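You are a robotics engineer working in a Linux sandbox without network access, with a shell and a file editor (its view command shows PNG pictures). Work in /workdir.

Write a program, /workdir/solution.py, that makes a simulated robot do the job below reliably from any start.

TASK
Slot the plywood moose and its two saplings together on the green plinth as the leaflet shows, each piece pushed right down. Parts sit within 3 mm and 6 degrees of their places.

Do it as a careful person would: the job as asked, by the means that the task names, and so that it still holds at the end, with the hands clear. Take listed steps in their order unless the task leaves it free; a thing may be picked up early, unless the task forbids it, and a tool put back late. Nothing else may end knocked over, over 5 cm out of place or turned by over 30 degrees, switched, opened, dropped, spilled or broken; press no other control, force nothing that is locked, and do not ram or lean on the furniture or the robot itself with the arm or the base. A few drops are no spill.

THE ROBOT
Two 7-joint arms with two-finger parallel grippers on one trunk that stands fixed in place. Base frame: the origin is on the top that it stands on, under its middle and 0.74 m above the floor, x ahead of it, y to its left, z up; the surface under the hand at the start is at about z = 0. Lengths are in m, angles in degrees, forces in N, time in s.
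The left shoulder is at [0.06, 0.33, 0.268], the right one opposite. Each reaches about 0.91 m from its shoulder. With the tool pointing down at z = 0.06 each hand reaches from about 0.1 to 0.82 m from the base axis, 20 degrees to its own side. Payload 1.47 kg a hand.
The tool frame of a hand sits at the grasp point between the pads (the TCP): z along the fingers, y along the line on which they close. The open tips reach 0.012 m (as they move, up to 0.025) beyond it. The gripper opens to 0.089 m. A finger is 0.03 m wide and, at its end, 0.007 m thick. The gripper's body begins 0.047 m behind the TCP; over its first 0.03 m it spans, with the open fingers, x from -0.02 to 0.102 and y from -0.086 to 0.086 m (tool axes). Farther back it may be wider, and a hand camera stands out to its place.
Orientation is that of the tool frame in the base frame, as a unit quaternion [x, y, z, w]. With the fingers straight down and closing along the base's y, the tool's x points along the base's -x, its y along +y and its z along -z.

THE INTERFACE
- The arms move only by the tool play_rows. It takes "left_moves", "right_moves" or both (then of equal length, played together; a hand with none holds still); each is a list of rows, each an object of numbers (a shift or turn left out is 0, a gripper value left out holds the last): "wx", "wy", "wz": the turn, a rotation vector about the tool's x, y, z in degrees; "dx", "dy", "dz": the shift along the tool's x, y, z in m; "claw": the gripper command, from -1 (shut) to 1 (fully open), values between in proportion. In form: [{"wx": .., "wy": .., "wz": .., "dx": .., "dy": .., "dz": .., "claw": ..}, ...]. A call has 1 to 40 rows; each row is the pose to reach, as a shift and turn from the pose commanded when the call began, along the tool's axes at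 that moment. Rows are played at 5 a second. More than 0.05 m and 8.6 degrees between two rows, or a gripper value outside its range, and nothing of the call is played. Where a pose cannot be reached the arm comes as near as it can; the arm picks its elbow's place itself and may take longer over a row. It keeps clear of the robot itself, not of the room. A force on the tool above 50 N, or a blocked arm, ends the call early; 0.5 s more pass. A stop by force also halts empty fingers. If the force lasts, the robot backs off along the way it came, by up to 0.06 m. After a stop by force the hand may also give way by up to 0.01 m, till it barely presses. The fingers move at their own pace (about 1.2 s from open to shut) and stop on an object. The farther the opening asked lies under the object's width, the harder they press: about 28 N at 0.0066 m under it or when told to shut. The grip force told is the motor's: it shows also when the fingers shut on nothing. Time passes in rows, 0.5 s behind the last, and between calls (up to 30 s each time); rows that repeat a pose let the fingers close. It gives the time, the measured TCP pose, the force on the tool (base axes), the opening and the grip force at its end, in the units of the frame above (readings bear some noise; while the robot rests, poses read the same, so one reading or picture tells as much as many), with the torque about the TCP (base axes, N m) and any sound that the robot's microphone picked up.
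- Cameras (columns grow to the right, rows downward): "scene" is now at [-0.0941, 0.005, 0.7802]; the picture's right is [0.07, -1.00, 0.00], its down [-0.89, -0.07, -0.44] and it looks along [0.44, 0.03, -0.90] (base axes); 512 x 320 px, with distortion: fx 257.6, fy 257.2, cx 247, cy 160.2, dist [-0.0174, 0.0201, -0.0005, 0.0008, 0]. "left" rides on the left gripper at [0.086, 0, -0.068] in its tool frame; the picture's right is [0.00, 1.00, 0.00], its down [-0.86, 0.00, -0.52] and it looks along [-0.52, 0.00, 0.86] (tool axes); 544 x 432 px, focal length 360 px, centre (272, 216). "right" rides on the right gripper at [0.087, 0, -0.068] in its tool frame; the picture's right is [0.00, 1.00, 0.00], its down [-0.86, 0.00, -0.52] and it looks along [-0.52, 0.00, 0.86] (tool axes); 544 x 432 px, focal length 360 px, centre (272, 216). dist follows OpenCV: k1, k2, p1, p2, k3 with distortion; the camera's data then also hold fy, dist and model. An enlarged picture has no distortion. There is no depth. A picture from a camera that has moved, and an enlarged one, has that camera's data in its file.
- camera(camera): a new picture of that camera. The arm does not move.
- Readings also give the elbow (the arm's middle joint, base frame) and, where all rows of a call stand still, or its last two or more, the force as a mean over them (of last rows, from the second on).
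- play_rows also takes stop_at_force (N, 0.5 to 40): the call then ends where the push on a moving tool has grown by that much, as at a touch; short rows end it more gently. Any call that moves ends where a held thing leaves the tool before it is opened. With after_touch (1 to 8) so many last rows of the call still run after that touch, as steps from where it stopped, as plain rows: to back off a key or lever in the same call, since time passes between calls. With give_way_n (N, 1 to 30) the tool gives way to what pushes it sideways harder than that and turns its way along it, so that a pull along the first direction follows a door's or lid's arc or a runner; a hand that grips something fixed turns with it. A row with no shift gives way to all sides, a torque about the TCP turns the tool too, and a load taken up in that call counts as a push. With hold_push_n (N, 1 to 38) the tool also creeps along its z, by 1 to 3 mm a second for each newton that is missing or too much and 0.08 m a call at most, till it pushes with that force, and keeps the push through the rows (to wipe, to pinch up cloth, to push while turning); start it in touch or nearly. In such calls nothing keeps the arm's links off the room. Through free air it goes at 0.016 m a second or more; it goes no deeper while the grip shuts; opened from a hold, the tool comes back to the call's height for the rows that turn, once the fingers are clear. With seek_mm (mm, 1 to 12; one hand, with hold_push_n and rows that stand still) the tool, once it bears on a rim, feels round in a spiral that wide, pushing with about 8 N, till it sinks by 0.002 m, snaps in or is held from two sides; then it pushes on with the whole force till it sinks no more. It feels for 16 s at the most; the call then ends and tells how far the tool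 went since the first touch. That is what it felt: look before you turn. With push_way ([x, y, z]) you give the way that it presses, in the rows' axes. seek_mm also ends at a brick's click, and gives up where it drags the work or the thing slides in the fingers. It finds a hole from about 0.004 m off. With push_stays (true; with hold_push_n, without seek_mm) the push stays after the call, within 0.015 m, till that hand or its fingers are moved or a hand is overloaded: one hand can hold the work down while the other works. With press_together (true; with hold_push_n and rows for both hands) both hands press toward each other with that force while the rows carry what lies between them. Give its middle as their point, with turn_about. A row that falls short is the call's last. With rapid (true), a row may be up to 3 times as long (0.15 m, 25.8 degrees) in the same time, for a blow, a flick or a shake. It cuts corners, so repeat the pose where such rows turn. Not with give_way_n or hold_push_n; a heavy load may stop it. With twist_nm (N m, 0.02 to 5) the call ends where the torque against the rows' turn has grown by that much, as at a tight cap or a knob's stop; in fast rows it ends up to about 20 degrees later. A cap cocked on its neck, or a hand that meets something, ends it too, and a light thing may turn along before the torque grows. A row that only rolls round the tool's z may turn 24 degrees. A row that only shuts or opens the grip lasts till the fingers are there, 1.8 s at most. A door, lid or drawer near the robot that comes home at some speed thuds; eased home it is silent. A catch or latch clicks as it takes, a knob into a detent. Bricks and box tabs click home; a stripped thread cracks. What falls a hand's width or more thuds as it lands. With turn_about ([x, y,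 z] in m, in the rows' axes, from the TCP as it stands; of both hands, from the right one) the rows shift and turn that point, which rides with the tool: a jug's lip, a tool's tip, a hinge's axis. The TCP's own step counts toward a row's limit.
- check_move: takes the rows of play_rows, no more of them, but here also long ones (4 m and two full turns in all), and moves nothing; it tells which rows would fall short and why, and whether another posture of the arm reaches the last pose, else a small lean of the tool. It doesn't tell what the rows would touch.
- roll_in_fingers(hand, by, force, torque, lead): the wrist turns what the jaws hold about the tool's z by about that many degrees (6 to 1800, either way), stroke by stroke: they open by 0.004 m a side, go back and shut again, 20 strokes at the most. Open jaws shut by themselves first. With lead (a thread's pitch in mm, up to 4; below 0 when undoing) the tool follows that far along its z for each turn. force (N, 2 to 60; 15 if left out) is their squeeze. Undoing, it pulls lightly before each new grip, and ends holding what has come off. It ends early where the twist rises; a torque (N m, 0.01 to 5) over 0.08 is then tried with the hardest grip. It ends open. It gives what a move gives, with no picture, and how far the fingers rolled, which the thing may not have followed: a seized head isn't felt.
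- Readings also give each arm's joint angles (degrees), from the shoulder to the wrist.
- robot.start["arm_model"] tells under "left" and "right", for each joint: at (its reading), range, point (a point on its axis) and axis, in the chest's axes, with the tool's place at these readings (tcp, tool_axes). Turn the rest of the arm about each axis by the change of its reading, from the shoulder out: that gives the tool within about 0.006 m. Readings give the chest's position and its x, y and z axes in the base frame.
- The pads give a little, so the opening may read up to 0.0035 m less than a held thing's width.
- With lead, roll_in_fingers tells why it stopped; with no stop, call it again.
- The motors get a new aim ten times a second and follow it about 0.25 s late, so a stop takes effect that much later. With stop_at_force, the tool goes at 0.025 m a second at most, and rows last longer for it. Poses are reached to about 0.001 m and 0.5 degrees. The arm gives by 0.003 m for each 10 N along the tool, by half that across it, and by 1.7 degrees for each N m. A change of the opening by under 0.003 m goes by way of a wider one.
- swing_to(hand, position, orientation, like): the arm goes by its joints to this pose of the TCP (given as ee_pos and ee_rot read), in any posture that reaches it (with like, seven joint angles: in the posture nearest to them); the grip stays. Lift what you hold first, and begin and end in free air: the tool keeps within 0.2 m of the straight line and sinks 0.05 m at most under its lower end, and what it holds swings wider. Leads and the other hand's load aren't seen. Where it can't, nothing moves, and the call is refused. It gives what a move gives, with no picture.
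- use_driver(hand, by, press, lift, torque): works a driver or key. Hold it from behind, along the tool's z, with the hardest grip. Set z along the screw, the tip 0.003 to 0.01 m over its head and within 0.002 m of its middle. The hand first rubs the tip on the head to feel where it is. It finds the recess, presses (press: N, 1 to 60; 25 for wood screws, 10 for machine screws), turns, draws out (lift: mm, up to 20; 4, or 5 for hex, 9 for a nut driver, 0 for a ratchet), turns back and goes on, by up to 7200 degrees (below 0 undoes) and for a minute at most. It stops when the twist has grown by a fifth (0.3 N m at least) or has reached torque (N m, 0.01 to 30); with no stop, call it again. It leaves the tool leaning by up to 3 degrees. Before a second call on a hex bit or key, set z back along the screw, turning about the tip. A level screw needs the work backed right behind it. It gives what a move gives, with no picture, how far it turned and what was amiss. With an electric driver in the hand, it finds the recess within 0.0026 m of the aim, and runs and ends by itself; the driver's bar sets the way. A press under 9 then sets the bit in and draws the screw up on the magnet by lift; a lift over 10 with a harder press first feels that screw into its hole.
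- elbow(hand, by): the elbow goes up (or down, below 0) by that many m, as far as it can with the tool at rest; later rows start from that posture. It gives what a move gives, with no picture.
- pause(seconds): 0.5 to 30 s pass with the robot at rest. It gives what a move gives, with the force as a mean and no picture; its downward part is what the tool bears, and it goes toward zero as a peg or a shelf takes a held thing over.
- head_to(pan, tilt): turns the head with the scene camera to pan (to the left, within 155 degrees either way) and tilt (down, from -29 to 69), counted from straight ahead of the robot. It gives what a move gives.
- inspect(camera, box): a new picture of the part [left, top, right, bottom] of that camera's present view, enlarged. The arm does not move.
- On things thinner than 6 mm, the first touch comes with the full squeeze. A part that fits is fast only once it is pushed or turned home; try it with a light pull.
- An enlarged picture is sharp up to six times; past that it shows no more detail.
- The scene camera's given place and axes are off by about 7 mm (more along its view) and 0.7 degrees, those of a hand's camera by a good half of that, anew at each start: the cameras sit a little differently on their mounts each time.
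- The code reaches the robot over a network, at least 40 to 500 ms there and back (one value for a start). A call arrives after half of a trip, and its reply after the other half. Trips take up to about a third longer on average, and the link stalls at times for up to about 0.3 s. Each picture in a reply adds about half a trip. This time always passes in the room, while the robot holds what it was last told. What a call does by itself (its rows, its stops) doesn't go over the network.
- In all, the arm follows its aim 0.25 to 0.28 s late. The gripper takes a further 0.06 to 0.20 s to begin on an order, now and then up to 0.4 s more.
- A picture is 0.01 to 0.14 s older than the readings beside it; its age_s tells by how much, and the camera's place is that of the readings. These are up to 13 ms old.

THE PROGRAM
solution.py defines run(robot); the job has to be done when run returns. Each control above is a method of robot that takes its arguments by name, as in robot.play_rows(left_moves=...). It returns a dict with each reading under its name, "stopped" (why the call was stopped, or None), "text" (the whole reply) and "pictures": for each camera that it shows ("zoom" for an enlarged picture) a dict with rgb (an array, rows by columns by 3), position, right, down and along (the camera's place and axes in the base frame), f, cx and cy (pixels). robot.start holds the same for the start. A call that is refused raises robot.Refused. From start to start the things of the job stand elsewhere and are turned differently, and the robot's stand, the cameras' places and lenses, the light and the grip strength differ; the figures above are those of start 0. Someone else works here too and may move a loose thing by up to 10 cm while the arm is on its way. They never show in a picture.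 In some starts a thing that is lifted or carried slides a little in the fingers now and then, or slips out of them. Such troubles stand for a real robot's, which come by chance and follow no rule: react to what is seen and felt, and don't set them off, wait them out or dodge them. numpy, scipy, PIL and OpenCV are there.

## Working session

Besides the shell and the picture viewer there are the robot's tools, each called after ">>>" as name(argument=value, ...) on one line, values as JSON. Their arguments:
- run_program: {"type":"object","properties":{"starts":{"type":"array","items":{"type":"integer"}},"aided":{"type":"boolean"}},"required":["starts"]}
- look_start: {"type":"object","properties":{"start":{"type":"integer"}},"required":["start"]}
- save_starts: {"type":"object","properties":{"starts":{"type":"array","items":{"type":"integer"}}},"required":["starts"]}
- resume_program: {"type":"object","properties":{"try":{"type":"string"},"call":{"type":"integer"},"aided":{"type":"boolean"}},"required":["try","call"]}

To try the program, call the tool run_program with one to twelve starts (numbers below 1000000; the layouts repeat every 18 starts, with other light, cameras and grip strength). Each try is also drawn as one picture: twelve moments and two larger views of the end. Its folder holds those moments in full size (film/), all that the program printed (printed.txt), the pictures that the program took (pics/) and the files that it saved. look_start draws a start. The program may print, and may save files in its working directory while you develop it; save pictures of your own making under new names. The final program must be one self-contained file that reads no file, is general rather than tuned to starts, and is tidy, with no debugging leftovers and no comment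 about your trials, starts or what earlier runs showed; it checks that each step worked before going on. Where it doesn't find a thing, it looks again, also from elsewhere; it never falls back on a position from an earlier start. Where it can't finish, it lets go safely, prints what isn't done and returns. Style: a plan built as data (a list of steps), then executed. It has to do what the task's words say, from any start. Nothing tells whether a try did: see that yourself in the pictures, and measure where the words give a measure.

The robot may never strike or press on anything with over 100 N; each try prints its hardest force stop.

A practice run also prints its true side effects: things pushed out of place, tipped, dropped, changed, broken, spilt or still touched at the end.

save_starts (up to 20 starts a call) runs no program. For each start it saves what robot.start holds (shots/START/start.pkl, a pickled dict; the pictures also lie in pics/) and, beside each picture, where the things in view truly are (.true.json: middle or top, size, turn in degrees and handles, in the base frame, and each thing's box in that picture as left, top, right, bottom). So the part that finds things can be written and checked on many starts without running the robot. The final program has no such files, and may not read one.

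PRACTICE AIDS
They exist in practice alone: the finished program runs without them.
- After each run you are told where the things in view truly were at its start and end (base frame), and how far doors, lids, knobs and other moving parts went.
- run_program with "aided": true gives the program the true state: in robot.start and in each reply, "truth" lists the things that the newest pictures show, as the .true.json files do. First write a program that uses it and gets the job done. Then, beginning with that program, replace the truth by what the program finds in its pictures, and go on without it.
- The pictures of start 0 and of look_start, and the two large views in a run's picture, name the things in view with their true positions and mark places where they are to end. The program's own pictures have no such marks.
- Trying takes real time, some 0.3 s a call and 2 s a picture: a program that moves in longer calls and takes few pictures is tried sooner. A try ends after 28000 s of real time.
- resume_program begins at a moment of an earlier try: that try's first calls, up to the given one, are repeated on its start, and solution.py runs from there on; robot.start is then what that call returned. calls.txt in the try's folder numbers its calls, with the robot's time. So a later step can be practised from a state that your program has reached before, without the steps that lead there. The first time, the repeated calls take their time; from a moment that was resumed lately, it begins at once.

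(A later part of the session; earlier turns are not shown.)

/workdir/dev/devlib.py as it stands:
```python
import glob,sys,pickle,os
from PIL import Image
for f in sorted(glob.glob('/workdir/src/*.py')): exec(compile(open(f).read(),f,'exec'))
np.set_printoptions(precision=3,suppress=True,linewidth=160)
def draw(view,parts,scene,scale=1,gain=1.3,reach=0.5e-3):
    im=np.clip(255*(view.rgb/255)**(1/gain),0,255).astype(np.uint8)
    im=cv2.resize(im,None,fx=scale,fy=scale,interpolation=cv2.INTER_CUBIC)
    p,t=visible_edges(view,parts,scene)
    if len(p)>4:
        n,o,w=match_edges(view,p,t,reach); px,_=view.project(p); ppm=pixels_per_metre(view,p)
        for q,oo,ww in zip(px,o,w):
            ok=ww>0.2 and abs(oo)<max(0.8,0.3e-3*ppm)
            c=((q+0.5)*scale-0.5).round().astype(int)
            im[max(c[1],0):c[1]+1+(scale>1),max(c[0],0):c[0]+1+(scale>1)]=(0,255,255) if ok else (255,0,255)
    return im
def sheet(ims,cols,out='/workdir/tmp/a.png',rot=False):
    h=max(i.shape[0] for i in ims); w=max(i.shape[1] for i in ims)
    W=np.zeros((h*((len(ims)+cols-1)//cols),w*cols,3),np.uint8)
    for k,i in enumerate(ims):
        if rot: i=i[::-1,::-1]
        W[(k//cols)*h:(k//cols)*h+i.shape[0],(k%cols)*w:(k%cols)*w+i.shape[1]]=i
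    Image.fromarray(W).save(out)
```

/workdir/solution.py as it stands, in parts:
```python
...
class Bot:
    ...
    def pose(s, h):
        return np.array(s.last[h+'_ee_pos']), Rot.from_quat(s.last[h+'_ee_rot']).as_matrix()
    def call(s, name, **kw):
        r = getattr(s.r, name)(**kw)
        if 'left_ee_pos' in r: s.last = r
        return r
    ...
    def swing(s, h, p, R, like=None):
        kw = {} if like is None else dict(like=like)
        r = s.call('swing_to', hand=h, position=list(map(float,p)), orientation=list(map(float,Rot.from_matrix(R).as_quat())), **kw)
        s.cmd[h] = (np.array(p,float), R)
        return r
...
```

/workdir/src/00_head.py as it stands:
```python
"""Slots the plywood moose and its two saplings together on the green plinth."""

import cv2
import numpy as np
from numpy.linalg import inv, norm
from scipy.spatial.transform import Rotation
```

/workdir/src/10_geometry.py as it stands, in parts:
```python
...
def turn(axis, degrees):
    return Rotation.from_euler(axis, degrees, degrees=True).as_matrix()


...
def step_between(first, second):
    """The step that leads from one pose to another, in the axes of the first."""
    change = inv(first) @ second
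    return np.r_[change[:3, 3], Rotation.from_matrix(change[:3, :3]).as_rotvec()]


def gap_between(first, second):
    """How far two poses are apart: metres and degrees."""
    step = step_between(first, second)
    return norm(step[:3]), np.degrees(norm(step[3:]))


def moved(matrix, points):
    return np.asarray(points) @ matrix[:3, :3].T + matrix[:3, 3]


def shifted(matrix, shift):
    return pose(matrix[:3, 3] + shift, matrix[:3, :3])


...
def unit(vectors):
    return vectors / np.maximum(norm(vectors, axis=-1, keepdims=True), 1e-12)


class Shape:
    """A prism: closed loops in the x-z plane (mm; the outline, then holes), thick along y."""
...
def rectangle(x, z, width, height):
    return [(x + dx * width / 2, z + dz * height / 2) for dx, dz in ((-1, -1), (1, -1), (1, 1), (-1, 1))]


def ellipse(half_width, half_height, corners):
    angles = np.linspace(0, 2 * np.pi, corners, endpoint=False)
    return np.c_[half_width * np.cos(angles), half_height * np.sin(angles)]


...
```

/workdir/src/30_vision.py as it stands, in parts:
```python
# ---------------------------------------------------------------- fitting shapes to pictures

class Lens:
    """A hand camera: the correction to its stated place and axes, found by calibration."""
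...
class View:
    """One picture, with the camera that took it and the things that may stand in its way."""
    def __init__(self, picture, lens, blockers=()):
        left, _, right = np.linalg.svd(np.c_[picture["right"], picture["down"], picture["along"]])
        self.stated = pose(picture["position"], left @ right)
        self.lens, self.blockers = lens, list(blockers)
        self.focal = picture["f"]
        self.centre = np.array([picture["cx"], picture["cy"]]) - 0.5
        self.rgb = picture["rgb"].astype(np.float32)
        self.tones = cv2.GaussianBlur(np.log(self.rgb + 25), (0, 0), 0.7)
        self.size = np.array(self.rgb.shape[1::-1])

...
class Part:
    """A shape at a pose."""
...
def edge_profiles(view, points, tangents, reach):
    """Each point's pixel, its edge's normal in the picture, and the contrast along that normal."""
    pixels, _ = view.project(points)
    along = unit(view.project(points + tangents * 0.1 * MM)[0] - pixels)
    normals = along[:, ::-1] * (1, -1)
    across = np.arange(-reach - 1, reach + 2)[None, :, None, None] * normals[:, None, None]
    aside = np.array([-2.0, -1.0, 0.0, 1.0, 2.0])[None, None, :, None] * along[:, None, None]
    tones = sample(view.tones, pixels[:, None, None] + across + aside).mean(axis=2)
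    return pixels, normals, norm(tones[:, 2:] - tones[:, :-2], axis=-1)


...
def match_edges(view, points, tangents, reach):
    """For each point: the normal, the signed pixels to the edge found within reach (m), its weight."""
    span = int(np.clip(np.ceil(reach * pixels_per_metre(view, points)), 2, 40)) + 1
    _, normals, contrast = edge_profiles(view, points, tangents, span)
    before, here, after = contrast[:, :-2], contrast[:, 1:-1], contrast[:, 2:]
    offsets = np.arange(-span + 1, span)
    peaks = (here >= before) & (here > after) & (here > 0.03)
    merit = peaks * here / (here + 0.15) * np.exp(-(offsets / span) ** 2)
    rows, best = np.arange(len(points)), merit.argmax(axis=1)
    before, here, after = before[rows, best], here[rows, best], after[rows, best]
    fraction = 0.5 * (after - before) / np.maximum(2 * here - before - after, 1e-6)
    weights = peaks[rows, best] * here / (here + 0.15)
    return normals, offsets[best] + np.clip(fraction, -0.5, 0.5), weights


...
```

View /workdir/tmp/a.png

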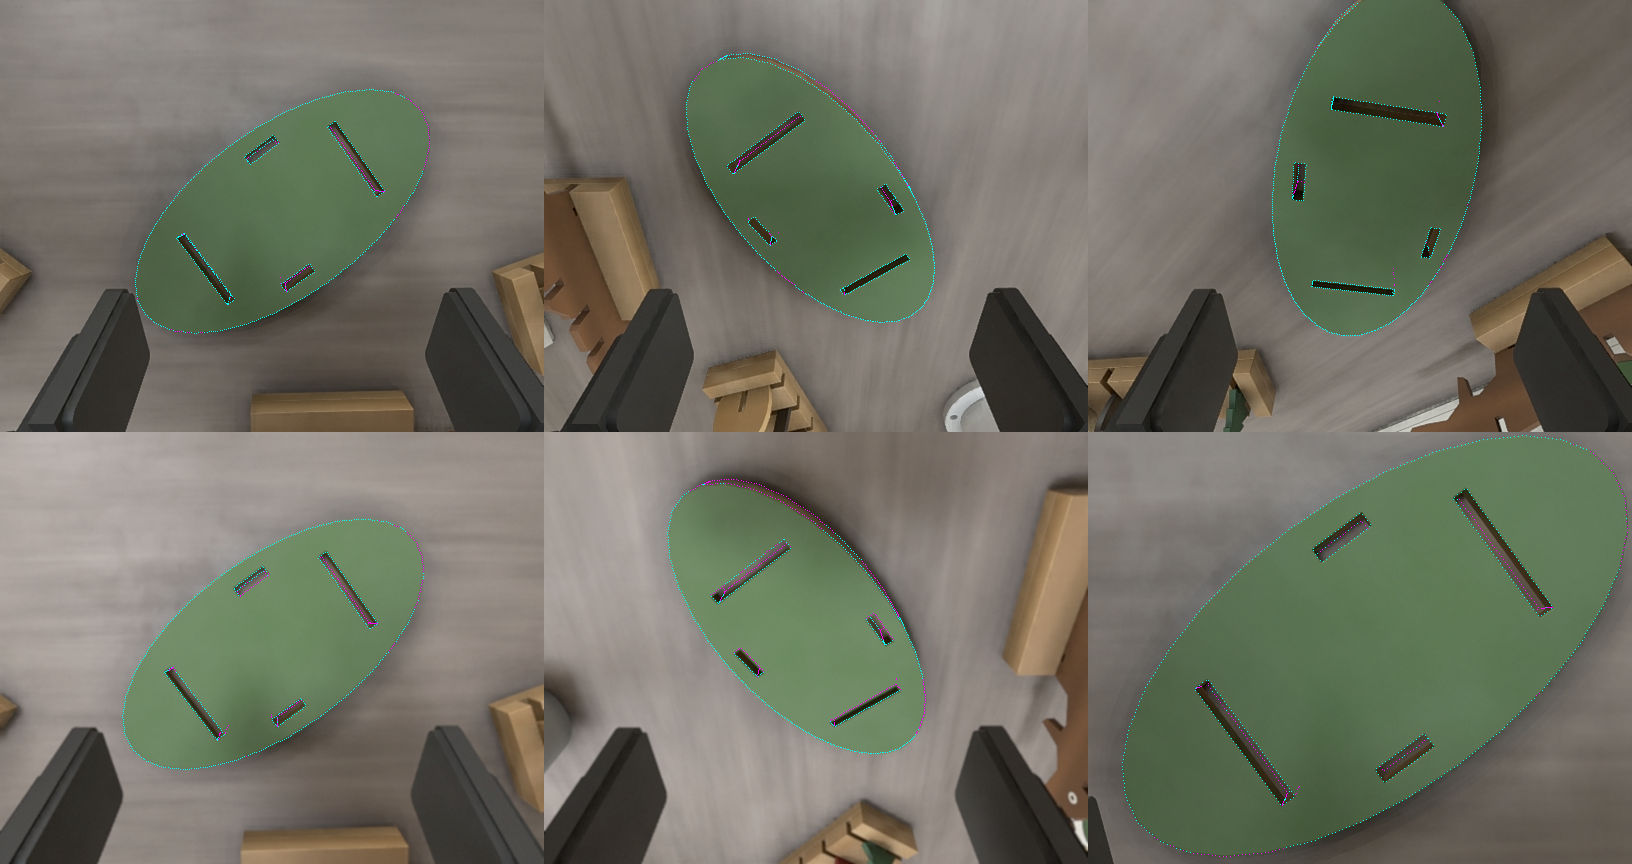

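```bash
cd /workdir; python3 - <<'EOF'
s=open('src/30_vision.py').read()
s=s.replace('''cv2.GaussianBlur(np.log(self.rgb + 25), (0, 0), 0.7)''','''cv2.GaussianBlur(self.rgb, (0, 0), 0.7)''')
s=s.replace('''    return pixels, normals, norm(tones[:, 2:] - tones[:, :-2], axis=-1)
''','''    change = norm(tones[:, 2:] - tones[:, :-2], axis=-1)
    return pixels, normals, change, change / (tones[:, 1:-1].mean(axis=-1) + 25)
''')
s=s.replace('''"""Each point's pixel, its edge's normal in the picture, and the contrast along that normal."""''','''"""Each point's pixel and edge normal, and along that normal the colour change and contrast."""''')
s=s.replace('''    _, normals, contrast = edge_profiles(view, points, tangents, span)
    before, here, after = contrast[:, :-2], contrast[:, 1:-1], contrast[:, 2:]
    offsets = np.arange(-span + 1, span)
    peaks = (here >= before) & (here > after) & (here > 0.03)
    merit = peaks * here / (here + 0.15) * np.exp(-(offsets / span) ** 2)
    rows, best = np.arange(len(points)), merit.argmax(axis=1)
    before, here, after = before[rows, best], here[rows, best], after[rows, best]
    fraction = 0.5 * (after - before) / np.maximum(2 * here - before - after, 1e-6)
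    weights = peaks[rows, best] * here / (here + 0.15)
    return normals, offsets[best] + np.clip(fraction, -0.5, 0.5), weights
''','''    _, normals, change, contrast = edge_profiles(view, points, tangents, span)
    before, here, after, contrast = change[:, :-2], change[:, 1:-1], change[:, 2:], contrast[:, 1:-1]
    offsets = np.arange(-span + 1, span)
    weights = ((here >= before) & (here > after) & (contrast > 0.03)) * contrast / (contrast + 0.15)
    best = (weights * np.exp(-(offsets / span) ** 2)).argmax(axis=1)
    before, here, after, weights = (table[np.arange(len(points)), best] for table in (before, here, after, weights))
    fraction = 0.5 * (after - before) / np.maximum(2 * here - before - after, 1e-6)
    return normals, offsets[best] + np.clip(fraction, -0.5, 0.5), weights
''')
open('src/30_vision.py','w').write(s)
EOF
cat > src/50_arm.py <<'EOF'
# ---------------------------------------------------------------- the arms

TOOL_DOWN = np.diag([-1.0, 1.0, -1.0])
CAMERA_IN_TOOL = pose((0.086, 0.0, -0.068), turn("y", -31.13) @ turn("z", 90))
WIDEST = 0.089
CAMERA_POST = np.linspace((0.02, 0.0, 0.08), (-0.14, 0.0, 0.85), 16)
LINK_RADII = np.array([55, 55, 50, 55, 50, 50, 50, 50, 40, 45, 45, 45, 45, 50, 50, 25, 30, 30, 20, 20]) * MM
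HAND_BALLS = np.array([(0, 0, -290), (0, 0, -190), (0, 15, -115), (0, -15, -115), (86, 0, -72),
                       (0, 45, -50), (0, -45, -50), (0, 0, 0), (0, 0, 0)]) * MM
FINGER_BALLS = 2
PAD = Shape([rectangle(0, -25, 33, 50)], 8.5, spacing=20)
FINGER_BACK = Shape([rectangle(0, -45, 24, 70)], 22, spacing=20)
GRIPPER_BODY = Shape([rectangle(0, -135, 78, 150)], 105, spacing=50)
CAMERA_HOUSING = Shape([rectangle(68, -82, 72, 66)], 32, spacing=50)


class Trouble(Exception):
    """Something did not go as planned."""


def tip_reach(gap):
    """How far the finger tips stand beyond the tool point; the fingers swing on 55 mm links."""
    return np.sqrt(0.055 ** 2 - (gap / 2 - 0.009) ** 2) - 0.030


class Arm:
    """One arm: its kinematics, its readings and its straight moves."""

    def __init__(self, rig, name):
        model, chest = rig.robot.start["arm_model"][name], np.array(rig.robot.start["chest position"])
        self.rig, self.name, self.side = rig, name, 1 if name == "left" else -1
        self.zero, self.limits = np.array(model["at"]), np.array(model["range"])
        self.pivots, self.axes = np.array(model["point"]) + chest, unit(np.array(model["axis"]))
        self.zero_tool = pose(np.array(model["tcp"]) + chest, np.array(model["tool_axes"]).T)
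        self.lens = Lens()
        self.held, self.grip = None, None

    def reading(self, what):
        return np.array(self.rig.reply[f"{self.name}_{what}"], float)

    @property
    def tool(self):
        return pose(self.reading("ee_pos"), Rotation.from_quat(self.reading("ee_rot")).as_matrix())

    @property
    def angles(self):
        return self.reading("joint angles")

    @property
    def gap(self):
        return float(np.clip(self.reading("finger_gap"), 0, WIDEST))

    def chain(self, angles):
        """Tool poses, joint pivots and joint axes for rows of joint angles."""
        vectors = self.axes * np.radians(angles - self.zero)[..., None]
        turns = Rotation.from_rotvec(vectors.reshape(-1, 3)).as_matrix().reshape(-1, 7, 3, 3)
        joints = np.tile(np.eye(4), (len(angles), 7, 1, 1))
        joints[..., :3, :3] = turns
        joints[..., :3, 3] = self.pivots - np.einsum("njab,jb->nja", turns, self.pivots)
        for k in range(1, 7):
            joints[:, k] = joints[:, k - 1] @ joints[:, k]
        pivots = np.einsum("njab,jb->nja", joints[..., :3, :3], self.pivots) + joints[..., :3, 3]
        return joints[:, 6] @ self.zero_tool, pivots, np.einsum("njab,jb->nja", joints[..., :3, :3], self.axes)

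    def solve(self, tools, seeds):
        """Joint angles for the tool poses, keeping each seed's upper-arm twist, and which were found."""
        angles = seeds.copy()
        reached, _, axes = self.chain(angles)
        x_now, x_wanted = reached[:, :3, 0], tools[:, :3, 0]
        angles[:, 6] += np.degrees(np.arctan2(np.sum(np.cross(x_now, x_wanted) * axes[:, 6], axis=1),
                                              np.sum(x_now * x_wanted, axis=1)))
        active = np.arange(len(angles))
        for _ in range(25):
            reached, pivots, axes = self.chain(angles[active])
            twist = Rotation.from_matrix(tools[active, :3, :3] @ reached[:, :3, :3].transpose(0, 2, 1))
            error = np.c_[tools[active, :3, 3] - reached[:, :3, 3], 0.3 * twist.as_rotvec()]
            rates = np.concatenate([np.cross(axes, reached[:, None, :3, 3] - pivots), 0.3 * axes], axis=2)
            rates[:, 2] = 0
            step = rates @ np.linalg.solve(rates.transpose(0, 2, 1) @ rates + 1e-4 * np.eye(6), error[..., None])
            angles[active] += np.degrees(step[..., 0] / np.maximum(1, 2 * np.abs(step).max(axis=1)))
            active = active[norm(error, axis=1) > 0.5 * MM]
            if not len(active):
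                break
        angles[:, ::2] = (angles[:, ::2] + 180) % 360 - 180
        return angles, ~np.isin(np.arange(len(angles)), active)

    def seeds(self, tools):
        """Starting postures for each tool pose: several elbow twists, with the wrist either way over."""
        away = tools[:, :3, 3] - 0.2 * tools[:, :3, 2] - self.pivots[0]
        bearing = np.degrees(np.arctan2(away[:, 1], away[:, 0])) * self.axes[0, 2]
        kinds = [(-twist, -15, twist, 120, 0, 75, 0) for twist in (0, -20, 20, -40, 40, -60, 60)]
        kinds += [(-twist, -5, twist, 120, 180, -70, 0) for twist in (-30, 30, -50, 50)]
        return np.array(kinds, float) + bearing[:, None, None] * np.eye(7)[0]

    def balls(self, angles):
        """Centres of the spheres (of LINK_RADII) that cover the arm and hand in each posture."""
        tools, pivots, axes = self.chain(angles)
        shoulder, elbow, wrist = pivots[:, 1], pivots[:, 3], pivots[:, 4]
        upper = unit(pivots[:, 2] - shoulder)
        fore = axes[:, 4] * np.sign(np.sum(axes[:, 4] * (wrist - elbow), axis=1, keepdims=True))
        inward, elbow_out, wrist_out = (self.side * sign * axes[:, k] for sign, k in ((-1, 1), (1, 3), (1, 5)))
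        links = [shoulder + 0.085 * inward, shoulder + 0.07 * inward + 0.11 * upper, shoulder + 0.2 * upper,
                 elbow, elbow + 0.075 * elbow_out, wrist - 0.3 * fore + 0.06 * elbow_out, wrist - 0.28 * fore,
                 wrist - 0.19 * fore, wrist - 0.09 * fore + 0.06 * wrist_out, wrist + 0.065 * wrist_out, wrist]
        hand = HAND_BALLS.copy()
        hand[-2:, 1] = np.array([1, -1]) * (self.gap / 2 + 0.003)
        hand = np.einsum("nab,kb->nka", tools[:, :3, :3], hand) + tools[:, None, :3, 3]
        return np.concatenate([np.stack(links, axis=1), hand], axis=1)

    def solids(self, tool=None):
        """Blocks that stand for the hand in pictures; the fingers come first."""
        tool = self.tool if tool is None else tool
        blocks = [(shape, (0, sign * (self.gap / 2 + shape.half), tip_reach(self.gap) + MM))
                  for shape in (PAD, FINGER_BACK) for sign in (1, -1)]
        blocks += [(GRIPPER_BODY, (0, 0, 0)), (CAMERA_HOUSING, (0, 0, 0))]
        return [Part("hand", shape, tool @ pose(offset)) for shape, offset in blocks]

    def play(self, steps, gap=None, **options):
        """Plays steps (from the present pose, in the tool's axes); tells why it stopped, if it did."""
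        rows = [dict(zip(("dx", "dy", "dz", "wx", "wy", "wz"), map(float, np.r_[step[:3], np.degrees(step[3:])])))
                for step in steps]
        if gap is not None:
            rows = [dict(row, claw=float(2 * gap / WIDEST - 1)) for row in rows]
        return self.rig.call("play_rows", **{f"{self.name}_moves": rows}, **options)["stopped"]

    def glide(self, goal, pace=0.03, **options):
        """Moves the tool straight to the goal, by pace metres a row at most."""
        step = step_between(self.tool, goal)
        count = int(np.clip(np.ceil(max(norm(step[:3]) / pace, np.degrees(norm(step[3:])) / 6)), 1, 39))
        return self.play([step * k / count for k in range(1, count + 1)] + [step], **options)

    def set_gap(self, gap):
        self.play([np.zeros(6)] * 2, gap=gap)
EOF
cat > src/60_rig.py <<'EOF'
# ---------------------------------------------------------------- the robot in its room


class Rig:
    """The robot: both arms, the room that they may use, and the things that they must clear."""

    def __init__(self, robot):
        self.robot, self.reply = robot, robot.start
        self.arms = {name: Arm(self, name) for name in ("left", "right")}
        self.scene = []
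        self.width = {name: abs(arm.pivots[0, 1]) + 0.14 for name, arm in self.arms.items()}
        self.front = 0.40

    def call(self, control, **arguments):
        try:
            reply = getattr(self.robot, control)(**arguments)
        except self.robot.Refused as refusal:
            raise Trouble(f"{control} was refused: {refusal}") from refusal
        if "left_ee_pos" in reply:
            self.reply = reply
        for arm in self.arms.values():
            if arm.held:
                arm.held.pose = arm.tool @ arm.grip
        return reply

    def other(self, arm):
        return self.arms["right" if arm.name == "left" else "left"]

    def room_clearance(self, arm, balls):
        """How far each posture keeps from the walls, the leaflet, the table and the camera post."""
        x, y, z = balls.transpose(2, 0, 1)
        leaflet = np.maximum(0.9 * (self.front + 0.45 * z - x), z - 0.28)
        post = norm(balls[:, :, None] - CAMERA_POST, axis=-1).min(axis=2) - 0.05
        room = np.minimum.reduce([self.width["left"] - y, self.width["right"] + y, leaflet, 0.66 - x, z + 0.02, post])
        trunk = norm(balls[:, -len(HAND_BALLS):, None] - np.linspace(arm.pivots[0] * (1, 1, 0), arm.pivots[0], 6),
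                     axis=-1).min(axis=2) - 0.05
        room[:, -len(HAND_BALLS):] = np.minimum(room[:, -len(HAND_BALLS):], trunk)
        return (room - LINK_RADII).min(axis=1)

    def arm_clearance(self, arm, balls):
        """How far each posture keeps from the other arm as it stands."""
        other = self.other(arm)
        centres = np.vstack([other.balls(other.angles[None])[0], other.pivots[0], other.pivots[0] * (1, 1, 0.5)])
        radii = np.r_[LINK_RADII, 0.065, 0.065]
        return (norm(balls[:, :, None] - centres, axis=-1) - radii - LINK_RADII[:, None]).min(axis=(1, 2))

    def kit_clearance(self, arm, angles, balls):
        """How far the hand and its load keep from the things on the table in each posture."""
        points = [moved(part.pose, part.shape.points[::8]) for part in self.scene if part is not arm.held]
        if not points:
            return np.ones(len(balls))
        tree = cKDTree(np.vstack(points))
        clearance = (tree.query(balls[:, -len(HAND_BALLS):])[0] - LINK_RADII[-len(HAND_BALLS):]).min(axis=1)
        if arm.held:
            tools = arm.chain(angles)[0]
            load = np.einsum("nab,kb->nka", tools[:, :3, :3], moved(arm.grip, arm.held.shape.points[::12]))
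            clearance = np.minimum(clearance, tree.query(load + tools[:, None, :3, 3])[0].min(axis=1) - 0.01)
        return clearance

    def postures(self, arm, routes, costs=0.0, mind_other=True):
        """Ranks postures for routes (lists of tool poses to be joined by straight moves).

        Gives (route number, joint angles at the route's first pose), the best first.
        """
        routes = np.array(routes)
        seeds = arm.seeds(routes[:, 0])
        numbers = np.repeat(np.arange(len(routes)), seeds.shape[1])
        cost = np.broadcast_to(costs, len(routes))[numbers].astype(float)
        angles, first = seeds.reshape(-1, 7), None
        for k in range(routes.shape[1]):
            before = angles
            angles, found = arm.solve(routes[numbers, k], before)
            margins = np.minimum(angles - arm.limits[:, 0], arm.limits[:, 1] - angles) + (0, 0, 0, 5, 0, 0, -5)
            first = angles if first is None else first
            keep = found & (margins.min(axis=1) > 7) & ((k == 0) | (np.abs(angles - before).max(axis=1) < 90))
            numbers, cost, angles, first, margins = (a[keep] for a in (numbers, cost, angles, first, margins))
            if not keep.any():
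                return []
            balls = arm.balls(angles)
            clearance = self.room_clearance(arm, balls)
            if mind_other:
                clearance = np.minimum(clearance, self.arm_clearance(arm, balls) - 0.02)
            if k == 0:
                clearance = np.minimum(clearance, self.kit_clearance(arm, angles, balls))
            cost += np.where(clearance < 0, np.inf, np.maximum(0, 1 - clearance / 0.04) ** 2)
            cost += np.sum(np.maximum(0, 1 - margins / 30) ** 2, axis=1)
            cost += np.maximum(0, 1 - np.abs(angles[:, 5]) / 30) + np.maximum(0, 1 - angles[:, 3] / 40)
        cost += 0.5 * (first[:, 2] / 60) ** 2 + 0.6 * (first[:, 5] < 0)
        cost += np.abs(first - arm.angles) @ (2, 2, 2, 2, 2, 2, 1) / 600
        return [(numbers[k], first[k]) for k in np.argsort(cost) if np.isfinite(cost[k])]

    def way_is_clear(self, arm, start, end):
        """Whether a swing between two postures keeps clear; near its ends it may be as tight as they are."""
        angles = np.linspace(start, end, 8 + int(np.abs(end - start).max() / 8))
        balls = arm.balls(angles)
        tests = ((self.room_clearance(arm, balls), 0.0), (self.arm_clearance(arm, balls), 0.01),
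                 (self.kit_clearance(arm, angles, balls), 0.02))
        return all(gaps.min() > min(need, gaps[0] - 0.003, gaps[-1] - 0.003) for gaps, need in tests)

    def swing(self, arm, tool, angles):
        reply = self.call("swing_to", hand=arm.name, position=tool[:3, 3].tolist(), like=angles.tolist(),
                          orientation=Rotation.from_matrix(tool[:3, :3]).as_quat().tolist())
        return not reply["stopped"] and gap_between(arm.tool, tool)[0] < 0.01

    def try_travel(self, arm, routes, costs):
        for number, angles in self.postures(arm, routes, costs)[:25]:
            try:
                if self.way_is_clear(arm, arm.angles, angles) and self.swing(arm, routes[number][0], angles):
                    return number
            except Trouble:
                continue
        return None

    def park(self, arm):
        """Takes a hand up and out to its own side."""
        spots = [(x, arm.side * (self.width[arm.name] - inset), z)
                 for x in (0.3, 0.4) for inset in (0.13, 0.2, 0.27) for z in (0.42, 0.5)]
        routes = [[pose(spot, turn("z", yaw) @ TOOL_DOWN)] for spot in spots for yaw in range(0, 360, 60)]
        self.try_travel(arm, routes, [-8 * arm.side * route[0][1, 3] for route in routes])

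    def travel(self, arm, routes, costs=0.0, may_clear=True):
        """Swings the arm to the start of the best of the routes, and gives that route's number."""
        number = self.try_travel(arm, routes, costs)
        for in_the_way in [self.other(arm)] * may_clear + [arm]:
            if number is None:
                self.park(in_the_way)
                number = self.try_travel(arm, routes, costs)
        if number is None:
            raise Trouble(f"the {arm.name} arm finds no clear way")
        return number

    def picture(self, arm, around=None):
        """A view from a hand's camera: all of it, or enlarged to the given points."""
        blockers = arm.solids()[:4] + self.other(arm).solids()
        box = None if around is None else self.frame(arm, around)
        if box is None:
            reply = self.call("camera", camera=arm.name)
        else:
            reply = self.call("inspect", camera=arm.name, box=box)
        return View(next(iter(reply["pictures"].values())), arm.lens, blockers)

    def frame(self, arm, points):
        """The box of the camera's picture that holds the points, if that is worth enlarging."""
        picture = self.robot.start["pictures"][arm.name]
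        size = np.array(picture["rgb"].shape[1::-1])
        local = moved(inv(arm.tool @ CAMERA_IN_TOOL @ arm.lens.correction), points)
        pixels = (picture["cx"], picture["cy"]) + picture["f"] * local[:, :2] / np.maximum(local[:, 2:], 0.02)
        low, high = np.clip(pixels.min(axis=0) - 6, 0, size), np.clip(pixels.max(axis=0) + 6, 0, size)
        share = max(np.max((high - low) / size), 1 / 6)
        if share > 0.9:
            return None
        corner = np.clip((low + high - share * size) / 2, 0, size * (1 - share))
        return [int(value) for value in np.r_[corner, corner + share * size]]


def gaze(target, distance, heading, pitch, roll=0):
    """The tool pose whose camera looks at the target along a heading, pitch degrees downward."""
    axes = turn("z", heading) @ turn("y", 90 + pitch) @ turn("z", 90 + roll)
    return pose(np.asarray(target) - distance * axes[:, 2], axes) @ inv(CAMERA_IN_TOOL)
EOF
sed -i 's/^from scipy.spatial.transform import Rotation/from scipy.spatial import cKDTree\nfrom scipy.spatial.transform import Rotation/' src/00_head.py
cat > dev/dbg.py <<'EOF'

# ---- dev helpers
import pickle, time
np.set_printoptions(precision=3, suppress=True, linewidth=160)
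_n=[0]
def keep(view, name, **extra):
    _n[0]+=1
    pic=dict(position=view.stated[:3,3],right=view.stated[:3,0],down=view.stated[:3,1],along=view.stated[:3,2],f=view.focal,cx=view.centre[0]+.5,cy=view.centre[1]+.5,rgb=view.rgb.astype(np.uint8))
    pickle.dump(dict(pic=pic,blockers=[b.pose for b in view.blockers],**extra),open(f'{name}.pkl','wb'))
def mmdeg(s): return np.r_[s[:3]*1000,np.degrees(s[3:])].round(2)
EOF
cat > dev/e1.py <<'EOF'
def run(robot):
    rig=Rig(robot); rig.width['left']=0.6; rig.width['right']=0.55; rig.front=0.47
    L,R=rig.arms['left'],rig.arms['right']
    P=np.array([0.254,0.077,0.022])
    pts=P+np.c_[ellipse(.118,.058,16),np.zeros(16)]@turn('z',-54).T
    for arm in (R,L):
        s=arm.side
        for i,(d,hd,pt) in enumerate([(0.3,180,85),(0.3,-s*90,55),(0.33,-s*140,50),(0.22,s*120,70),(0.42,-s*60,65),(0.3,-s*100,35)]):
            t=time.time()
            g=gaze(P,d,hd,pt)
            try: rig.travel(arm,[[g]])
            except Trouble as e: print(arm.name,i,e); continue
            a=arm.tool
            v=rig.picture(arm,pts); keep(v,f'a{arm.name[0]}{i}')
            rig.call('pause',seconds=1.0)
            v2=rig.picture(arm,pts); keep(v2,f'c{arm.name[0]}{i}',tool=arm.tool)
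            print(arm.name,i,rig.reply['t'],arm.angles,mmdeg(step_between(g,a)),mmdeg(step_between(v.stated,v2.stated)),mmdeg(step_between(arm.tool@CAMERA_IN_TOOL,v2.stated)))
    def show(arm,name,c,psi,top,zb,dz=0.006):
        o=rig.other(arm)
        arm.set_gap(0.024)
        routes=[[pose((*c,z),turn('z',psi+f)@TOOL_DOWN) for z in (0.3,top+dz)] for f in (0,180)]
        g=routes[rig.travel(arm,routes)][1]
        arm.glide(shifted(g,(0,0,0.04)))
        for k in range(3):
            print('  err',mmdeg(step_between(shifted(g,(0,0,0.04)),arm.tool))); arm.glide(shifted(g,(0,0,0.04)))
        keep(rig.picture(arm),name+'_pre',tool=arm.tool)
        print(arm.glide(g,pace=0.01,stop_at_force=8), mmdeg(step_between(g,arm.tool)))
        arm.set_gap(0.0); g=arm.tool
        print(name,arm.angles,arm.gap,arm.reading('finger_force'),arm.reading('contact_force'))
        arm.glide(shifted(g,(0,0,0.03)),pace=0.005); print(arm.reading('contact_force'))
        arm.glide(shifted(g,(0,0,0.2)))
        S=np.array([0.28,0.06+arm.side*0.1,0.3])
        rig.travel(arm,[[pose(S,turn('z',180)@TOOL_DOWN)]]); arm.glide(pose(S,turn('z',180)@TOOL_DOWN))
        mid=S-[0,0,dz+(top-zb)/2]; w=0.085 if name=='antler' else 0.04
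        if name=='antler': mid[2]+=0.02
        box=mid+np.array([(x,0,z) for x in(-w,w) for z in (-(top-zb)/2-0.005-(name=='antler')*.02,(top-zb)/2+0.005+(name=='antler')*.02)])
        keep(rig.picture(arm),name+'_own',tool=arm.tool)
        rig.travel(o,[[gaze(mid,d,90*arm.side,p,r)] for d in (0.22,0.26) for p in (10,20,30) for r in (0,180)],[p/10 for d in (0.22,0.26) for p in (10,20,30) for r in (0,180)],may_clear=False)
        rig.call('pause',seconds=0.5)
        keep(rig.picture(o),name+'_face',tool=arm.tool,gap=arm.gap); keep(rig.picture(o,box),name+'_zoom',tool=arm.tool,gap=arm.gap)
        rig.travel(arm,[[shifted(g,(0,0,0.2)),g]])
        arm.glide(shifted(g,(0,0,0.018))); arm.glide(shifted(g,(0,0,0.018)))
        print(arm.glide(g,pace=0.005,stop_at_force=8),arm.reading('contact_force'),mmdeg(step_between(g,arm.tool)))
        arm.set_gap(0.024); arm.glide(shifted(g,(0,0,0.2)))
    show(L,'leg',[0.3165,0.2945],20,0.116,0.012)
    show(L,'belly',[0.327,0.266],20,0.08,0.012)
    show(L,'shoulder',[0.3,0.338],20,0.098,0.012)
    L.set_gap(WIDEST)
    show(R,'sapling',[0.315,-0.148],-39,0.075,0.012)
    show(R,'scarf',[0.292,-0.177],-39,0.074,0.012)
    show(R,'muzzle',[0.244,-0.236],-39,0.064,0.012)
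    R.set_gap(WIDEST)
    rig.travel(R,[[gaze([0.22,-0.266,0.05],d,h,p)] for d in (0.25,) for h in (-129,) for p in (40,50)])
    keep(rig.picture(R),'antler_rack')
EOF
cat > dev/mk.sh <<'EOF'
#!/bin/bash
# mk.sh [extra files]: builds solution.py from src (+ extras)
cd /workdir; rm -f solution.py
for f in src/*.py "$@"; do cat $f >> solution.py; [ $f = src/00_head.py ] || printf '\n\n' >> solution.py; done
python3 - <<'P'
s=open('/workdir/solution.py').read().rstrip()+'\n'; open('/workdir/solution.py','w').write(s); compile(s,'s','exec')
P
EOF
chmod +x dev/mk.sh; dev/mk.sh dev/dbg.py dev/e1.py
cat > tmp/t.py <<'EOF'
exec(open('dev/devlib.py').read())
import time
class Rb: pass
rb=Rb(); rb.start=pickle.load(open('shots/12/start.pkl','rb'))
rig=Rig(rb); L=rig.arms['left']; rig.width['left']=0.6; rig.width['right']=0.55; rig.front=0.47
print(L.tool@CAMERA_IN_TOOL, rb.start['pictures']['left']['right'],rb.start['pictures']['left']['along'])
print(gaze([0.3,0,0],0.3,0,58.87))
P=np.array([0.254,0.077,0.022])
for arm in rig.arms.values():
  s=arm.side
  for i,(d,hd,pt) in enumerate([(0.3,180,85),(0.3,-s*90,55),(0.33,-s*140,50),(0.22,s*120,70),(0.42,-s*60,65),(0.3,-s*100,35)]):
    t=time.time(); r=rig.postures(arm,[[gaze(P,d,hd,pt)]],mind_other=False); print(len(r),r[:1],time.time()-t)
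EOF
python3 tmp/t.py
```

```text
[[-0.     0.856  0.517  0.248]
 [ 1.     0.     0.     0.205]
 [-0.     0.517 -0.856  0.421]
 [ 0.     0.     0.     1.   ]] [ 0.     1.    -0.001] [ 0.517 -0.001 -0.856]
[[-1.    -0.     0.     0.231]
 [ 0.     1.     0.     0.   ]
 [-0.     0.    -1.     0.189]
 [ 0.     0.     0.     1.   ]]
8 [(np.int64(0), array([ 71.506, -41.522,   0.   , 157.64 , -29.29 ,  58.622,  85.851]))] 0.022680282592773438
6 [(np.int64(0), array([ 38.99 , -45.836,   0.   , 158.597,   3.321,  64.839, 127.645]))] 0.014250516891479492
7 [(np.int64(0), array([ 49.161, -24.924, -20.   , 140.671,   0.111,  65.811,  71.059]))] 0.010451316833496094
7 [(np.int64(0), array([ 69.818, -32.212, -20.   , 162.749, -14.687,  37.619,   2.544]))] 0.003755807876586914
1 [(np.int64(0), array([ 17.15 , -50.075,  20.   , 136.648,  12.195,  96.949, 150.514]))] 0.01110529899597168
8 [(np.int64(0), array([ 27.696, -48.251, -20.   , 167.521,  10.694,  57.741,  88.236]))] 0.010751962661743164
10 [(np.int64(0), array([ 77.949,  -8.522,   0.   , 131.065, -31.338,  55.91 ,  95.465]))] 0.0034542083740234375
7 [(np.int64(0), array([ 58.145, -18.453,   0.   , 140.308,   2.495,  54.881, 146.767]))] 0.003307342529296875
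10 [(np.int64(0), array([ 45.349,  -5.219,   0.   , 124.168,  10.008,  62.139,  80.576]))] 0.002902984619140625
10 [(np.int64(0), array([ 64.733,  -2.863,   0.   , 138.427,  -1.661,  33.352,   6.031]))] 0.002673625946044922
1 [(np.int64(0), array([ 116.275,  -27.141,  -40.   ,  118.788,  -14.923,   88.677, -158.476]))] 0.013267993927001953
9 [(np.int64(0), array([ 41.981, -27.776,   0.   , 158.41 ,  31.762,  40.696,  99.18 ]))] 0.006807804107666016
```

>>> run_program(starts=[12])

```text
start 12: the program crashed; ended at 267 s after 172 calls; force stops 0; side effects: none; picture: runs/007_start12/film.png
truly, at the start (base frame, m): oval plinth middle [0.254, 0.077, 0.011], turned -54.0 degrees; leg piece middle [0.275, 0.405, 0.064], turned -70.0 degrees; leg piece middle [0.315, 0.298, 0.064], turned -70.0 degrees; belly rib middle [0.287, 0.373, 0.046], turned -70.0 degrees; belly rib middle [0.327, 0.266, 0.046], turned -70.0 degrees; shoulder rib middle [0.3, 0.338, 0.055], turned -70.0 degrees; moose scarf middle [0.292, -0.177, 0.043], turned -129.0 degrees; antler piece middle [0.22, -0.266, 0.056], turned -129.0 degrees; moose muzzle middle [0.244, -0.236, 0.038], turned -129.0 degrees; fir sapling middle [0.315, -0.148, 0.044], turned -129.0 degrees; fir sapling middle [0.268, -0.207, 0.044], turned -129.0 degrees; moose body middle [0.424, 0.088, 0.055], turned -89.0 degrees; leaflet middle [0.59, 0.007, 0.133], turned -94.0 degrees; slotted holder middle [0.268, -0.207, 0.013], turned -129.0 degrees; narrow slotted holder middle [0.424, 0.114, 0.013], turned -89.0 degrees; slotted holder middle [0.3, 0.338, 0.013], turned -70.0 degrees
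truly, at the end (base frame, m): oval plinth middle [0.254, 0.077, 0.011], turned -54.0 degrees; leg piece middle [0.274, 0.409, 0.064], turned -70.0 degrees; leg piece middle [0.312, 0.305, 0.064], turned -70.0 degrees; belly rib middle [0.287, 0.373, 0.046], turned -70.0 degrees; belly rib middle [0.196, 0.217, 0.027], turned -70.0 degrees; shoulder rib middle [0.301, 0.338, 0.055], turned -70.0 degrees; moose scarf middle [0.291, -0.178, 0.043], turned -129.0 degrees; antler piece middle [0.22, -0.266, 0.056], turned -129.0 degrees; moose muzzle middle [0.244, -0.237, 0.038], turned -129.0 degrees; fir sapling middle [0.314, -0.147, 0.044], turned -129.0 degrees; fir sapling middle [0.268, -0.207, 0.044], turned -129.0 degrees; moose body middle [0.424, 0.088, 0.055], turned -89.0 degrees; bridge pier middle [0.265, -0.5, 0.023], turned -84.0 degrees; road deck middle [0.34, -0.415, 0.007], turned 2.0 degrees; bridge pier middle [0.375, -0.5, 0.023], turned -98.0 degrees; slotted holder middle [0.3, 0.338, 0.013], turned -70.0 degrees
]
None [-1.07 -0.28 -0.4  -0.11 -0.02 -0.15]
leg [  6.9 -35.1   1.3 166.5   0.6  48.9  27.7] 0.0059 27.5 [-1.7  2.4  0.9]
[0.4 0.3 0. ]
stopped in row 3 (left hand): the force on the tool changed by as much as was asked; the commanded pose now lies on the row's line, as far along as the tool got [0.2 0.3 0.3] [  0.33   0.14 -14.    -0.02   0.11  -0.02]
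  err [-0.6  -0.11  0.7  -0.47  0.03  0.3 ]
  err [ 0.85  0.31  0.1  -0.04  0.23 -0.15]
  err [ 0.87  0.53 -1.2  -0.04  0.23 -0.15]
None [-0.1   1.45 -0.7   0.34  0.06 -0.15]
belly [ 12.  -23.8   2.1 166.3   1.4  37.6  33. ] 0.0062 27.3 [ 0.5 -1.8  0.5]
[-0.2 -0.3  0.2]
stopped in row 3 (left hand): the force on the tool changed by as much as was asked; the commanded pose now lies on the row's line, as far along as the tool got [0.  0.5 0.8] [ -0.89   1.46 -13.7   -0.06   0.34  -0.  ]
  err [-0.01 -2.02  1.3   0.38 -0.17  0.08]
  err [ 0.02  0.54 -0.1  -0.17  0.32 -0.04]
  err [-0.32  0.31 -0.1  -0.07 -0.25  0.08]
None [ 0.42 -0.27 -0.1   0.3   0.29 -0.04]
shoulder [ -2.3 -37.7   0.5 171.5   0.2  45.8  18. ] 0.0061 27.6 [ 0.  -1.5  0.3]
[ 0.1 -0.1 -0.3]
None [ 0.1 -0.8  0.6] [0.25 1.05 0.3  0.11 0.02 0.11]
  err [-0.22  0.05 -1.6  -0.18  0.18 -0.36]
  err [ 0.52  0.48 -0.3   0.22 -0.08  0.15]
  err [-0.34 -0.11  0.1   0.22 -0.08  0.15]
None [ 0.33  0.25  1.9   0.22 -0.08 -0.1 ]
sapling [  8.2 -15.9  29.4 159.5  13.7  35.   64.3] 0.0062 27.5 [0.1 1.  0.8]
[-0.3 -0.9 -0.4]
None [ 1.4  1.6 -0.4] [-1.65  0.18 -0.3   0.   -0.   -0.11]
  err [-3.07  0.81 -0.9  -0.44 -0.21  0.37]
  err [ 1.45 -0.27  1.5  -0.03  0.25 -0.1 ]
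  err [-0.17 -0.37 -0.7   0.43 -0.15 -0.1 ]
None [-0.14  0.63 -0.8  -0.11  0.04 -0.1 ]
scarf [  6.2 -25.2  31.4 165.7  20.8  38.1  57.4] 0.0061 27.0 [-0.1 -0.9  0.5]
[-0.4 -0.5  0.3]
None [ 0.5 -0.6  0.3] [-0.05  0.42  0.1   0.22  0.29 -0.11]
Traceback (most recent call last):
  File "solution.py", line 671, in run
    show(R,'muzzle',[0.244,-0.236],-39,0.064,0.012)
    ~~~~^^^^^^^^^^^^^^^^^^^^^^^^^^^^^^^^^^^^^^^^^^^
  File "solution.py", line 642, in show
    g=routes[rig.travel(arm,routes)][1]
             ~~~~~~~~~~^^^^^^^^^^^^
  File "solution.py", line 576, in travel
    raise Trouble(f"the {arm.name} arm finds no clear way")
<run_path>.Trouble: the right arm finds no clear way
```

```bash
cd /workdir; cat runs/007*/printed.txt | cut -c1-220
```

```text
right 0 7.8 [ 76.6  -8.5   1.3 131.  -31.1  55.9  95.3] [-0.09 -0.2  -0.23  0.09 -0.    0.14] [ 0.    0.    0.   -0.01  0.01 -0.01] [-0.54 -1.13 -0.08 -0.    0.05 -0.03]
right 1 12.6 [ 56.3 -18.4   1.9 140.2   3.1  55.1 146.4] [0.33 0.3  0.18 0.01 0.14 0.32] [ 0.    0.08  0.06  0.01  0.02 -0.08] [-0.1  -0.03 -0.06  0.08 -0.08  0.02]
right 2 17.6 [ 46.1  -5.2  -0.7 124.   10.   62.3  80.7] [ 0.11 -0.28 -0.56  0.07 -0.06  0.25] [ 0.05  0.17  0.14  0.02 -0.01  0.01] [-0.85 -0.93  0.13  0.    0.   -0.01]
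right 3 22.9 [ 55.9  -2.9   8.9 138.3  -0.9  33.6   5.5] [-0.25 -0.09  0.06 -0.03 -0.28 -0.04] [ 0.36 -0.05  0.2  -0.02 -0.04  0.06] [-0.2  -1.22 -0.06 -0.06  0.06  0.07]
right 4 29.9 [ 113.1  -26.   -37.7  118.9  -13.7   88.3 -159.6] [ 0.22 -0.06  0.28  0.24  0.1   0.05] [ 0.14 -0.01  0.11 -0.   -0.01  0.01] [ 0.16 -0.09  0.02  0.02 -0.09 -0.02]
right 5 38.7 [ 39.  -27.9   3.  158.5  33.9  41.2  97.5] [ 0.01  0.03  0.2   0.22 -0.12  0.  ] [ 0.   -0.   -0.   -0.01  0.02 -0.01] [-0.29 -0.69  0.17  0.03 -0.03  0.07]
left 0 47.0 [ 73.  -41.5  -1.3 157.5 -30.3  59.1  86.5] [ 0.13  0.4  -0.23 -0.03 -0.    0.11] [-0.   -0.09 -0.11 -0.01 -0.    0.01] [ 0.19 -0.42 -0.12  0.02  0.1   0.09]
left 1 51.6 [ 36.7 -45.8   2.  158.5   5.   65.  125.8] [-0.29  0.3  -0.18  0.08 -0.1  -0.  ] [ 0.1  -0.   -0.    0.03 -0.02  0.07] [-0.2  -0.8  -0.06 -0.12 -0.01 -0.02]
left 2 56.7 [ 27.2 -23.1  -0.2 140.3   8.8  66.7  63. ] [ 0.12 -0.   -0.35  0.08 -0.13 -0.26] [ 0.79  0.05  0.17 -0.   -0.33  0.41] [-0.05 -0.37  0.19 -0.07  0.01 -0.03]
left 3 61.9 [ 52.  -30.6  -0.1 162.9   2.7  36.7 -10.1] [ 0.04  0.02  0.02  0.33  0.22 -0.04] [-0.22 -0.01 -0.01 -0.    0.02 -0.03] [ 0.39 -0.55 -0.24 -0.05  0.05  0.06]
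left 4 68.8 [ 14.7 -51.1  21.3 136.7  13.3  97.3 148.7] [ 0.3  -0.03 -0.01 -0.07 -0.27  0.11] [ 0.09  0.04  0.02  0.   -0.01  0.02] [-0.52 -0.55 -0.15 -0.04 -0.03 -0.02]
left 5 74.1 [  7.3 -45.4   0.7 166.5  27.6  62.7  74.2] [ 0.28  0.3  -0.35 -0.13 -0.05 -0.02] [ 0.    0.08 -0.06  0.02 -0.    0.01] [-0.25 -0.72  0.06 -0.15  0.02  0.01]
  err [-0.96 -0.88  1.5   0.43  0.19 -0.15]
  err [ 0.06  0.13  0.1  -0.09 -0.13  0.42]
  err [ 0.21  0.29 -1.2  -0.11 -0.02 -0.15]
None [-1.07 -0.28 -0.4  -0.11 -0.02 -0.15]
leg [  6.9 -35.1   1.3 166.5   0.6  48.9  27.7] 0.0059 27.5 [-1.7  2.4  0.9]
[0.4 0.3 0. ]
stopped in row 3 (left hand): the force on the tool changed by as much as was asked; the commanded pose now lies on the row's line, as far along as the tool got [0.2 0.3 0.3] [  0.33   0.14 -14.    -0.02   0.11  -0.02]
  err [-0.6  -0.11  0.7  -0.47  0.03  0.3 ]
  err [ 0.85  0.31  0.1  -0.04  0.23 -0.15]
  err [ 0.87  0.53 -1.2  -0.04  0.23 -0.15]
None [-0.1   1.45 -0.7   0.34  0.06 -0.15]
belly [ 12.  -23.8   2.1 166.3   1.4  37.6  33. ] 0.0062 27.3 [ 0.5 -1.8  0.5]
[-0.2 -0.3  0.2]
stopped in row 3 (left hand): the force on the tool changed by as much as was asked; the commanded pose now lies on the row's line, as far along as the tool got [0.  0.5 0.8] [ -0.89   1.46 -13.7   -0.06   0.34  -0.  ]
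  err [-0.01 -2.02  1.3   0.38 -0.17  0.08]
  err [ 0.02  0.54 -0.1  -0.17  0.32 -0.04]
  err [-0.32  0.31 -0.1  -0.07 -0.25  0.08]
None [ 0.42 -0.27 -0.1   0.3   0.29 -0.04]
shoulder [ -2.3 -37.7   0.5 171.5   0.2  45.8  18. ] 0.0061 27.6 [ 0.  -1.5  0.3]
[ 0.1 -0.1 -0.3]
None [ 0.1 -0.8  0.6] [0.25 1.05 0.3  0.11 0.02 0.11]
  err [-0.22  0.05 -1.6  -0.18  0.18 -0.36]
  err [ 0.52  0.48 -0.3   0.22 -0.08  0.15]
  err [-0.34 -0.11  0.1   0.22 -0.08  0.15]
None [ 0.33  0.25  1.9   0.22 -0.08 -0.1 ]
sapling [  8.2 -15.9  29.4 159.5  13.7  35.   64.3] 0.0062 27.5 [0.1 1.  0.8]
[-0.3 -0.9 -0.4]
None [ 1.4  1.6 -0.4] [-1.65  0.18 -0.3   0.   -0.   -0.11]
  err [-3.07  0.81 -0.9  -0.44 -0.21  0.37]
  err [ 1.45 -0.27  1.5  -0.03  0.25 -0.1 ]
  err [-0.17 -0.37 -0.7   0.43 -0.15 -0.1 ]
None [-0.14  0.63 -0.8  -0.11  0.04 -0.1 ]
scarf [  6.2 -25.2  31.4 165.7  20.8  38.1  57.4] 0.0061 27.0 [-0.1 -0.9  0.5]
[-0.4 -0.5  0.3]
None [ 0.5 -0.6  0.3] [-0.05  0.42  0.1   0.22  0.29 -0.11]
Traceback (most recent call last):
  File "solution.py", line 671, in run
    show(R,'muzzle',[0.244,-0.236],-39,0.064,0.012)
    ~~~~^^^^^^^^^^^^^^^^^^^^^^^^^^^^^^^^^^^^^^^^^^^
  File "solution.py", line 642, in show
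    g=routes[rig.travel(arm,routes)][1]
             ~~~~~~~~~~^^^^^^^^^^^^
  File "solution.py", line 576, in travel
    raise Trouble(f"the {arm.name} arm finds no clear way")
<run_path>.Trouble: the right arm finds no clear way
```

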